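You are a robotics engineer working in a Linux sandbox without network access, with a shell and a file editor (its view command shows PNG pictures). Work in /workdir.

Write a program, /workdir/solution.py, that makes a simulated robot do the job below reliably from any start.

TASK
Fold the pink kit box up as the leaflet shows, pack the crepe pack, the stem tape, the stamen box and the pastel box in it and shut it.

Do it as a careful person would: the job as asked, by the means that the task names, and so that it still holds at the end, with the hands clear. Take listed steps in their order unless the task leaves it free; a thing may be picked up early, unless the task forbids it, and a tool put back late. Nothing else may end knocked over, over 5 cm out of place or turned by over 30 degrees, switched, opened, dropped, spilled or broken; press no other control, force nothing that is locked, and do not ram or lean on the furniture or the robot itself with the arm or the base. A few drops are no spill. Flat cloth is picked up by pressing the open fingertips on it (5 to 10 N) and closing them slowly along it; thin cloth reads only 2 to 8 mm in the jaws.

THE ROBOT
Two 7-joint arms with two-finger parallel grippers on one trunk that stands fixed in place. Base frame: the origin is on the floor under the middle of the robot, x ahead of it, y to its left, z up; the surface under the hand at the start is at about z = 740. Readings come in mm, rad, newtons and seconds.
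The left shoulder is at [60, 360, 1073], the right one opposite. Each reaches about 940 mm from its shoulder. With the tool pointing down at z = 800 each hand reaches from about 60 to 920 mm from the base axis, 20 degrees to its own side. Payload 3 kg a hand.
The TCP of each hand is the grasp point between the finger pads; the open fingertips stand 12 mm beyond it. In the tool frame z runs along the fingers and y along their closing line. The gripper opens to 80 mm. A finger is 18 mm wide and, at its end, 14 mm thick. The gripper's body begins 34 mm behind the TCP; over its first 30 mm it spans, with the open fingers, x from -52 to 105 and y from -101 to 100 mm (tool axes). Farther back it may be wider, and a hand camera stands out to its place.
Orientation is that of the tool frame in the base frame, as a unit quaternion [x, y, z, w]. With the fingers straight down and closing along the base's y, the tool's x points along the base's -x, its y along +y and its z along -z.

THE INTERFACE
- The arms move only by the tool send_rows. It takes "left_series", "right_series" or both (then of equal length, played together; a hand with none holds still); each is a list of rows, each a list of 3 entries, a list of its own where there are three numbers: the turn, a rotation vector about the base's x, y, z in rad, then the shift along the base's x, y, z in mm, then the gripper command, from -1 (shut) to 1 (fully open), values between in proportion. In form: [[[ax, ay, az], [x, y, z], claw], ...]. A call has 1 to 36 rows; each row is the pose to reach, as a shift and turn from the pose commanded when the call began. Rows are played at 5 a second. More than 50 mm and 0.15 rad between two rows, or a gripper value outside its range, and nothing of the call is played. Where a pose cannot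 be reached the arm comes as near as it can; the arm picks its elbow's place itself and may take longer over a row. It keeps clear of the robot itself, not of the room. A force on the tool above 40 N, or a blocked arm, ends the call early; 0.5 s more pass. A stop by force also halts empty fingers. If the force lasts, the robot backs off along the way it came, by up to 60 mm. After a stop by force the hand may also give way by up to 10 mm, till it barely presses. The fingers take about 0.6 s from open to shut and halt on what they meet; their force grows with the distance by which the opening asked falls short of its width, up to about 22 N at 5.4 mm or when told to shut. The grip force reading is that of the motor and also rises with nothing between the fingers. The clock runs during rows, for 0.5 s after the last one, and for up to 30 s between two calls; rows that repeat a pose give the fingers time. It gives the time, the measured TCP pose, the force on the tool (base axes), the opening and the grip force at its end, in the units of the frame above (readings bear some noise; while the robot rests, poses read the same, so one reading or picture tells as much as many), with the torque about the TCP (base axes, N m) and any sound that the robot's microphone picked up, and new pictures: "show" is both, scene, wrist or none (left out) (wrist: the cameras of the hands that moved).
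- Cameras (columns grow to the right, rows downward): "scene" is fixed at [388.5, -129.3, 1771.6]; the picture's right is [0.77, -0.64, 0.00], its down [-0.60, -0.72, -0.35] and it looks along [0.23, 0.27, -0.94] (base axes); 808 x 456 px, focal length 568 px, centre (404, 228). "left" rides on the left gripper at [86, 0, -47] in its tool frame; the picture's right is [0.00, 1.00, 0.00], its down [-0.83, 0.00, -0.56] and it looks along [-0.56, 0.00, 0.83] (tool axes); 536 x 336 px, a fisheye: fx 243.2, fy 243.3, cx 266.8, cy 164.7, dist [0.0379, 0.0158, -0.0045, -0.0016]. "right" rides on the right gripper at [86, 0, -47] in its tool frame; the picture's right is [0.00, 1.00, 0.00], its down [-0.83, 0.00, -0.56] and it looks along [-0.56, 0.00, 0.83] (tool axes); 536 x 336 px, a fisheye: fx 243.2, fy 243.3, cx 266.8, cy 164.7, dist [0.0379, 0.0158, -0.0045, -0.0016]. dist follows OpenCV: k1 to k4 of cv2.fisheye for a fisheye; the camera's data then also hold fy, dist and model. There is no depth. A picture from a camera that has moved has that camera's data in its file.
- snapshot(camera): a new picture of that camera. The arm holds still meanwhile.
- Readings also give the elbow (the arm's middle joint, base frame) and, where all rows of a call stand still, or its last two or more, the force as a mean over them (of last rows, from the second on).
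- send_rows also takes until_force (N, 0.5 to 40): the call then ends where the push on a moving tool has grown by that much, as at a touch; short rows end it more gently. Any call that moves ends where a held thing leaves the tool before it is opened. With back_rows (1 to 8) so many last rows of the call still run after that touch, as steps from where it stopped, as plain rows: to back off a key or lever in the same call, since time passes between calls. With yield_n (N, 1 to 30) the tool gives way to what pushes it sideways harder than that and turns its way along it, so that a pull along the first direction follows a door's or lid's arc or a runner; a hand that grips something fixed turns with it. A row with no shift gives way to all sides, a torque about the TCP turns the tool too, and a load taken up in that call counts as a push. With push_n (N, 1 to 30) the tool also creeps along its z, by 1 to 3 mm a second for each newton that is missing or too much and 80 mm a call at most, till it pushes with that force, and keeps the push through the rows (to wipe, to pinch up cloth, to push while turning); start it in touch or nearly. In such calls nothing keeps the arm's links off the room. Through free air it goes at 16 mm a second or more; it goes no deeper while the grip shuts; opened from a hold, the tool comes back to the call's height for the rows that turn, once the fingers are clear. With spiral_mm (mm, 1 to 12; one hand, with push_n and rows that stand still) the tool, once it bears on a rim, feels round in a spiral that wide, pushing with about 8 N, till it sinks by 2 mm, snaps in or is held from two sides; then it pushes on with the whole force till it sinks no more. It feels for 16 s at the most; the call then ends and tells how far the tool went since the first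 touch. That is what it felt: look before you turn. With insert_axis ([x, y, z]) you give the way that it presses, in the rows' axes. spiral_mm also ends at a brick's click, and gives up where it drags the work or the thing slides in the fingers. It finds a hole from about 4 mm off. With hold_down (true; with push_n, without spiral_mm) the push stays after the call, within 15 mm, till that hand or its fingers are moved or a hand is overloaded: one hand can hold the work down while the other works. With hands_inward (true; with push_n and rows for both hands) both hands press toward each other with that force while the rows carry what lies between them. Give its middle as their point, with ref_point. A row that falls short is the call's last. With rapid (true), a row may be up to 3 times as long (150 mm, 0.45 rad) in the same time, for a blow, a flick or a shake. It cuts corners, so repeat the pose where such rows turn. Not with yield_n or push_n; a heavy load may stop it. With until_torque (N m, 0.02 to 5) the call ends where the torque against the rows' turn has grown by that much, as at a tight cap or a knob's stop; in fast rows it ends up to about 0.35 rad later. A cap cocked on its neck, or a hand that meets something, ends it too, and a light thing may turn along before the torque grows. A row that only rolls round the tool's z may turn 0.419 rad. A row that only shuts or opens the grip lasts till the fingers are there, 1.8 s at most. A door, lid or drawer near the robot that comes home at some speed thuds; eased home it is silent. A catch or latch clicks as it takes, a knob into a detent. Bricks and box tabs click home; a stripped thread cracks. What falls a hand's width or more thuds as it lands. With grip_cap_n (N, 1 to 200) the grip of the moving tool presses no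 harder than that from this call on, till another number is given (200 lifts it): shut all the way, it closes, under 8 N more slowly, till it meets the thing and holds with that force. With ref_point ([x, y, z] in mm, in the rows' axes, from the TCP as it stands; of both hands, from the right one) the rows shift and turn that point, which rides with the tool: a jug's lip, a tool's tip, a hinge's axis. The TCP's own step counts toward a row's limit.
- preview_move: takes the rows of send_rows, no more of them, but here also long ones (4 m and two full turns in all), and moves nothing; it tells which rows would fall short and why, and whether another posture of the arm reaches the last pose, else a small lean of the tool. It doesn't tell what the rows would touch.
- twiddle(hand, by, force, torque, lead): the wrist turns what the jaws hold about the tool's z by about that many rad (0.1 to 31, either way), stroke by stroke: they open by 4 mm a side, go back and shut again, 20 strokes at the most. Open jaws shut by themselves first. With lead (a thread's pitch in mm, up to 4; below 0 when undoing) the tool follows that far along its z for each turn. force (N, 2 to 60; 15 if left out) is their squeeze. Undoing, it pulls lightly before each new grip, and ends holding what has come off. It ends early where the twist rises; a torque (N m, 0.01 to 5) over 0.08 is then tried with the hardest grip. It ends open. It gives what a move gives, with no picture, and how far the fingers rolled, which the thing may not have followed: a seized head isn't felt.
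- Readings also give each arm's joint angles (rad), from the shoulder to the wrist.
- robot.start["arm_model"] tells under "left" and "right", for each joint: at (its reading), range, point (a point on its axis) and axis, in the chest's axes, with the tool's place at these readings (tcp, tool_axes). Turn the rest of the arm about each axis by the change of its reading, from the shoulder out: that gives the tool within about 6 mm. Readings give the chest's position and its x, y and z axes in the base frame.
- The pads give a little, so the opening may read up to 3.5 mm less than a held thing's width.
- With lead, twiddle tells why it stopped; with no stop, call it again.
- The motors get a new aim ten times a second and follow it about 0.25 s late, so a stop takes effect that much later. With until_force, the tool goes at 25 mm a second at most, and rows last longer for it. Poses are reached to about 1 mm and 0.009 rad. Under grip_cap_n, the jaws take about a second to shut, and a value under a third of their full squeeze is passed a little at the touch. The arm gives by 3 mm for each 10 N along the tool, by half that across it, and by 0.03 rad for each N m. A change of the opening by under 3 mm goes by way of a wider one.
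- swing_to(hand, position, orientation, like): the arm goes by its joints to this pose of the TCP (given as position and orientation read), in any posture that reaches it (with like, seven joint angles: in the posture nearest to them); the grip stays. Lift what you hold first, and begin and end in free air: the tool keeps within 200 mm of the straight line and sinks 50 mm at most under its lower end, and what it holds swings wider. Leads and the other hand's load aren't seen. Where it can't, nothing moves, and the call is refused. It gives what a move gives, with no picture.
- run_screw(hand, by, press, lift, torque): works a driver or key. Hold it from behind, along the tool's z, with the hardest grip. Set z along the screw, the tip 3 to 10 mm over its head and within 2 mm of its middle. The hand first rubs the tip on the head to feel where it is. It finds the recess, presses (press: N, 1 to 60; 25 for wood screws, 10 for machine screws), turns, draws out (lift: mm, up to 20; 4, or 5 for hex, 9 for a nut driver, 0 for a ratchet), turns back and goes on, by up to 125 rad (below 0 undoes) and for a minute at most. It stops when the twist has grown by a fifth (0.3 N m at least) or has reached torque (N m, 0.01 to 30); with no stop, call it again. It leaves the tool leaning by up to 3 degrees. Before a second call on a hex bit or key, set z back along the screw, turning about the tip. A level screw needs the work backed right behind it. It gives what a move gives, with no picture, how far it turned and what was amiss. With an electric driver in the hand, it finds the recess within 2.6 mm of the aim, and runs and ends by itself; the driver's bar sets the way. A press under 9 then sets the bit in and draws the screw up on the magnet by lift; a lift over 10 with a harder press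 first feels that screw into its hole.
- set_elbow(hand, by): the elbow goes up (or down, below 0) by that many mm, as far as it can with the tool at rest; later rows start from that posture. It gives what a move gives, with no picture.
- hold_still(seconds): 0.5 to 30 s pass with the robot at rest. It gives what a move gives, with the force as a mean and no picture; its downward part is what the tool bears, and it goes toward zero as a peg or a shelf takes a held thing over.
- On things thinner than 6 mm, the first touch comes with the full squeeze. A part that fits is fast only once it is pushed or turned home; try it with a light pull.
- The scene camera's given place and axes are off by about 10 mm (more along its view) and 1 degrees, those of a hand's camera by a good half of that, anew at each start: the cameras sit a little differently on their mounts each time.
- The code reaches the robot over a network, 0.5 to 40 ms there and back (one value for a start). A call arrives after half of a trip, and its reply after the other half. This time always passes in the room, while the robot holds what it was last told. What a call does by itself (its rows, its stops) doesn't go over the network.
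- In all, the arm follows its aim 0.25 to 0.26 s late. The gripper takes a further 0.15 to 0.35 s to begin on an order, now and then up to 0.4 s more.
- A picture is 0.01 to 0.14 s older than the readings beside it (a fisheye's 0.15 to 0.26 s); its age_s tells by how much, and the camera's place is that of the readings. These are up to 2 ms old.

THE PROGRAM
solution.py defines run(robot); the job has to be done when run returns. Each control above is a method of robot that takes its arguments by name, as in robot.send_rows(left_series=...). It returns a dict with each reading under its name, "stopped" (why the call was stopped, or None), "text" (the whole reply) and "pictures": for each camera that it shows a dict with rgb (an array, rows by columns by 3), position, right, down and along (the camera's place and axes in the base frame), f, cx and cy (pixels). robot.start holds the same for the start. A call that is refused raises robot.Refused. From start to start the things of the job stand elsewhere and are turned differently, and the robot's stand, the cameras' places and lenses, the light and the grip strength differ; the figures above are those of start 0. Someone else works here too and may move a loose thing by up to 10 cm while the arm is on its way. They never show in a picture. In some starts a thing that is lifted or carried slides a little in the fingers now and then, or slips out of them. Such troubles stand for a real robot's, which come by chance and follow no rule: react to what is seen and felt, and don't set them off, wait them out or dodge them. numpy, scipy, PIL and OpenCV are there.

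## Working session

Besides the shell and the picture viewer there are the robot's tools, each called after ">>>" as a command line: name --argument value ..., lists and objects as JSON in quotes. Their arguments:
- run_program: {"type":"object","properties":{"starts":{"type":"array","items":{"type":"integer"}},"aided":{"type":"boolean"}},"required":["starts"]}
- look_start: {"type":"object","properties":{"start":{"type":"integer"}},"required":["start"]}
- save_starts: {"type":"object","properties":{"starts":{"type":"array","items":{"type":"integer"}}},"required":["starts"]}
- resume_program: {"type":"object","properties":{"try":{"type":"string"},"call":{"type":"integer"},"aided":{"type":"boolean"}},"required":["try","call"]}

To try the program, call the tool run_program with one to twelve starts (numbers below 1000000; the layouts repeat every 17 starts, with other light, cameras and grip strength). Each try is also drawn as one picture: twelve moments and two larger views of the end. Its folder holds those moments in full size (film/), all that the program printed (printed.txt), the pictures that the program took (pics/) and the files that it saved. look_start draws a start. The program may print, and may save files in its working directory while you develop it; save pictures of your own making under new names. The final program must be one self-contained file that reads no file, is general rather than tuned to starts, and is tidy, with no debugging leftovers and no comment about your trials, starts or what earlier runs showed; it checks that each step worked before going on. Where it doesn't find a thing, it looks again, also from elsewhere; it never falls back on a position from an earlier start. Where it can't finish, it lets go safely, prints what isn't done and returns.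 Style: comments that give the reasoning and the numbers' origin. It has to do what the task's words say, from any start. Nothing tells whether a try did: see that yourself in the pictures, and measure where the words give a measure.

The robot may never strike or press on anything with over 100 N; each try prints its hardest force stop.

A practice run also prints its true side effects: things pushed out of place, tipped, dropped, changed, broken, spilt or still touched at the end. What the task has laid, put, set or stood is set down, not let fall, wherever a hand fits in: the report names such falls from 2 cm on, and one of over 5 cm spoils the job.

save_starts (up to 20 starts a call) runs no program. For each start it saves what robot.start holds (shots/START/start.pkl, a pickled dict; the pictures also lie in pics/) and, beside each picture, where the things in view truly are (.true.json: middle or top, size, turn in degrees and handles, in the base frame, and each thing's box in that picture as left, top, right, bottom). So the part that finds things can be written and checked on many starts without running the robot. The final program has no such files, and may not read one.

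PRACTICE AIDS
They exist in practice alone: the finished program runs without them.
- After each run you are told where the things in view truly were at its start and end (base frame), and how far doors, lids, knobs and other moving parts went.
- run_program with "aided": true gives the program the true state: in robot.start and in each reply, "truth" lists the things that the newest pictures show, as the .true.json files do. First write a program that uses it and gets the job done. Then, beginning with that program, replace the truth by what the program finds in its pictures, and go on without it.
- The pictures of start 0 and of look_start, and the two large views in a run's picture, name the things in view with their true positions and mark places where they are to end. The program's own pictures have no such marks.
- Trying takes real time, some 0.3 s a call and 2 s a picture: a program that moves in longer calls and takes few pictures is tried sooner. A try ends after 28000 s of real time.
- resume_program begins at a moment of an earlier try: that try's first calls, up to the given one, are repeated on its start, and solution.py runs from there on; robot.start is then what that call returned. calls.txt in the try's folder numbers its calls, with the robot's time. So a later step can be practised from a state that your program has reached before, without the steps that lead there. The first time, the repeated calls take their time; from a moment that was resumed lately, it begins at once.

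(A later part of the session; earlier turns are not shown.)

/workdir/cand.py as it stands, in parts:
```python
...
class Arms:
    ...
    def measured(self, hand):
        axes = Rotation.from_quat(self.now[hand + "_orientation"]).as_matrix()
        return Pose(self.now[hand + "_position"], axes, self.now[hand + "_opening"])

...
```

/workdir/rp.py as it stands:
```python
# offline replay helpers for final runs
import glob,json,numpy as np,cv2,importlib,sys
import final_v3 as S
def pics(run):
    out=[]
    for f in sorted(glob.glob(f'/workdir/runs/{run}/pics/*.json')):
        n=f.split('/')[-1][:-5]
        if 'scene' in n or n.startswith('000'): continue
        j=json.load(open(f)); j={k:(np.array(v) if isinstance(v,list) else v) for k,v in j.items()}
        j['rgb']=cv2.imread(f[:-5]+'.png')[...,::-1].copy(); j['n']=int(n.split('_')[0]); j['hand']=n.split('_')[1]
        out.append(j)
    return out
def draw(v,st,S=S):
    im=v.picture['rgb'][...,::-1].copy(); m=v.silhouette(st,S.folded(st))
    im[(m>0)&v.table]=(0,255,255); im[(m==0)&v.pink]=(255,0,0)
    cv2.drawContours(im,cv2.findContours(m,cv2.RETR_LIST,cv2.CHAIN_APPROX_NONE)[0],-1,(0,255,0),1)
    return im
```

```bash
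cd /workdir && python - <<'E'
from rp import *
ims=[]
for r in ('213','214'):
    P=[p for p in pics('066_start'+r) if p['hand']=='left' and 515<p['position'][0]<555 and 265<p['position'][1]<300 and p['position'][2]<890 and p['n']>400]
    print(r,[p['n'] for p in P])
    im=cv2.resize(P[-1]['rgb'][170:320,20:300,::-1],None,fx=2.6,fy=2.6,interpolation=cv2.INTER_CUBIC); cv2.putText(im,r,(5,20),0,.7,(0,255,255),2); ims.append(im)
cv2.imwrite('m.png',np.hstack(ims))
E
sed -n '378,394p' runs/066_start213/calls.txt | tr '\n' ';'
```

```text
213 [490]
214 [446]
378 737.7 s send_rows;379 743.0 s send_rows;380 758.5 s hold_still;381 761.6 s send_rows;382 762.6 s send_rows;383 763.7 s send_rows;384 765.2 s send_rows;385 768.2 s send_rows;386 771.1 s swing_to;387 771.9 s swing_to;388 772.9 s hold_still;389 772.9 s snapshot;390 773.0 s snapshot;391 776.2 s send_rows;392 777.3 s hold_still;393 777.3 s snapshot;394 778.8 s send_rows;
```

View /workdir/m.png

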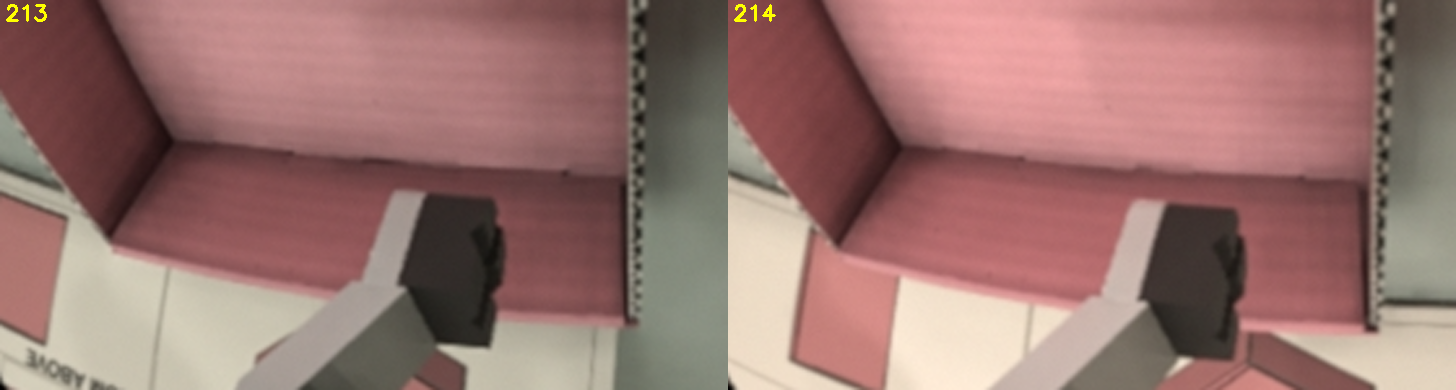

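```bash
cd /workdir && python - <<'E'
import glob
for d in sorted(glob.glob('runs/06[56]_*')):
    C=[(int(l.split()[0]),float(l.split()[1]),l.split()[3]) for l in open(d+'/calls.txt') if l[0].isdigit()]
    i=[k for k in range(1,len(C)) if C[k][2]=='hold_still' and 9.9<C[k][1]-C[k-1][1]<11.5][0]
    j=next(k for k in range(i,len(C)) if C[k][2]=='swing_to')
    # 7 calls before the rocking; after it squeeze, open, let_go (3) and travel
    print(d[-3:],'rocks',j-i-1-7-6,end='; ')
E
echo; cmp solution.py final_v4.py && echo same && python -m py_compile solution.py && python lint.py
```

```text
200 rocks 7; 201 rocks 4; 202 rocks -4; 203 rocks 6; 204 rocks 3; 205 rocks 11; 206 rocks 13; 207 rocks 3; 208 rocks 3; 209 rocks 3; 210 rocks 12; 211 rocks 7; 212 rocks 6; 213 rocks 3; 214 rocks 4; 215 rocks 6; 216 rocks 9; 
same
unused globals {'run'}
unused attrs set()
unknown attrs set()
```

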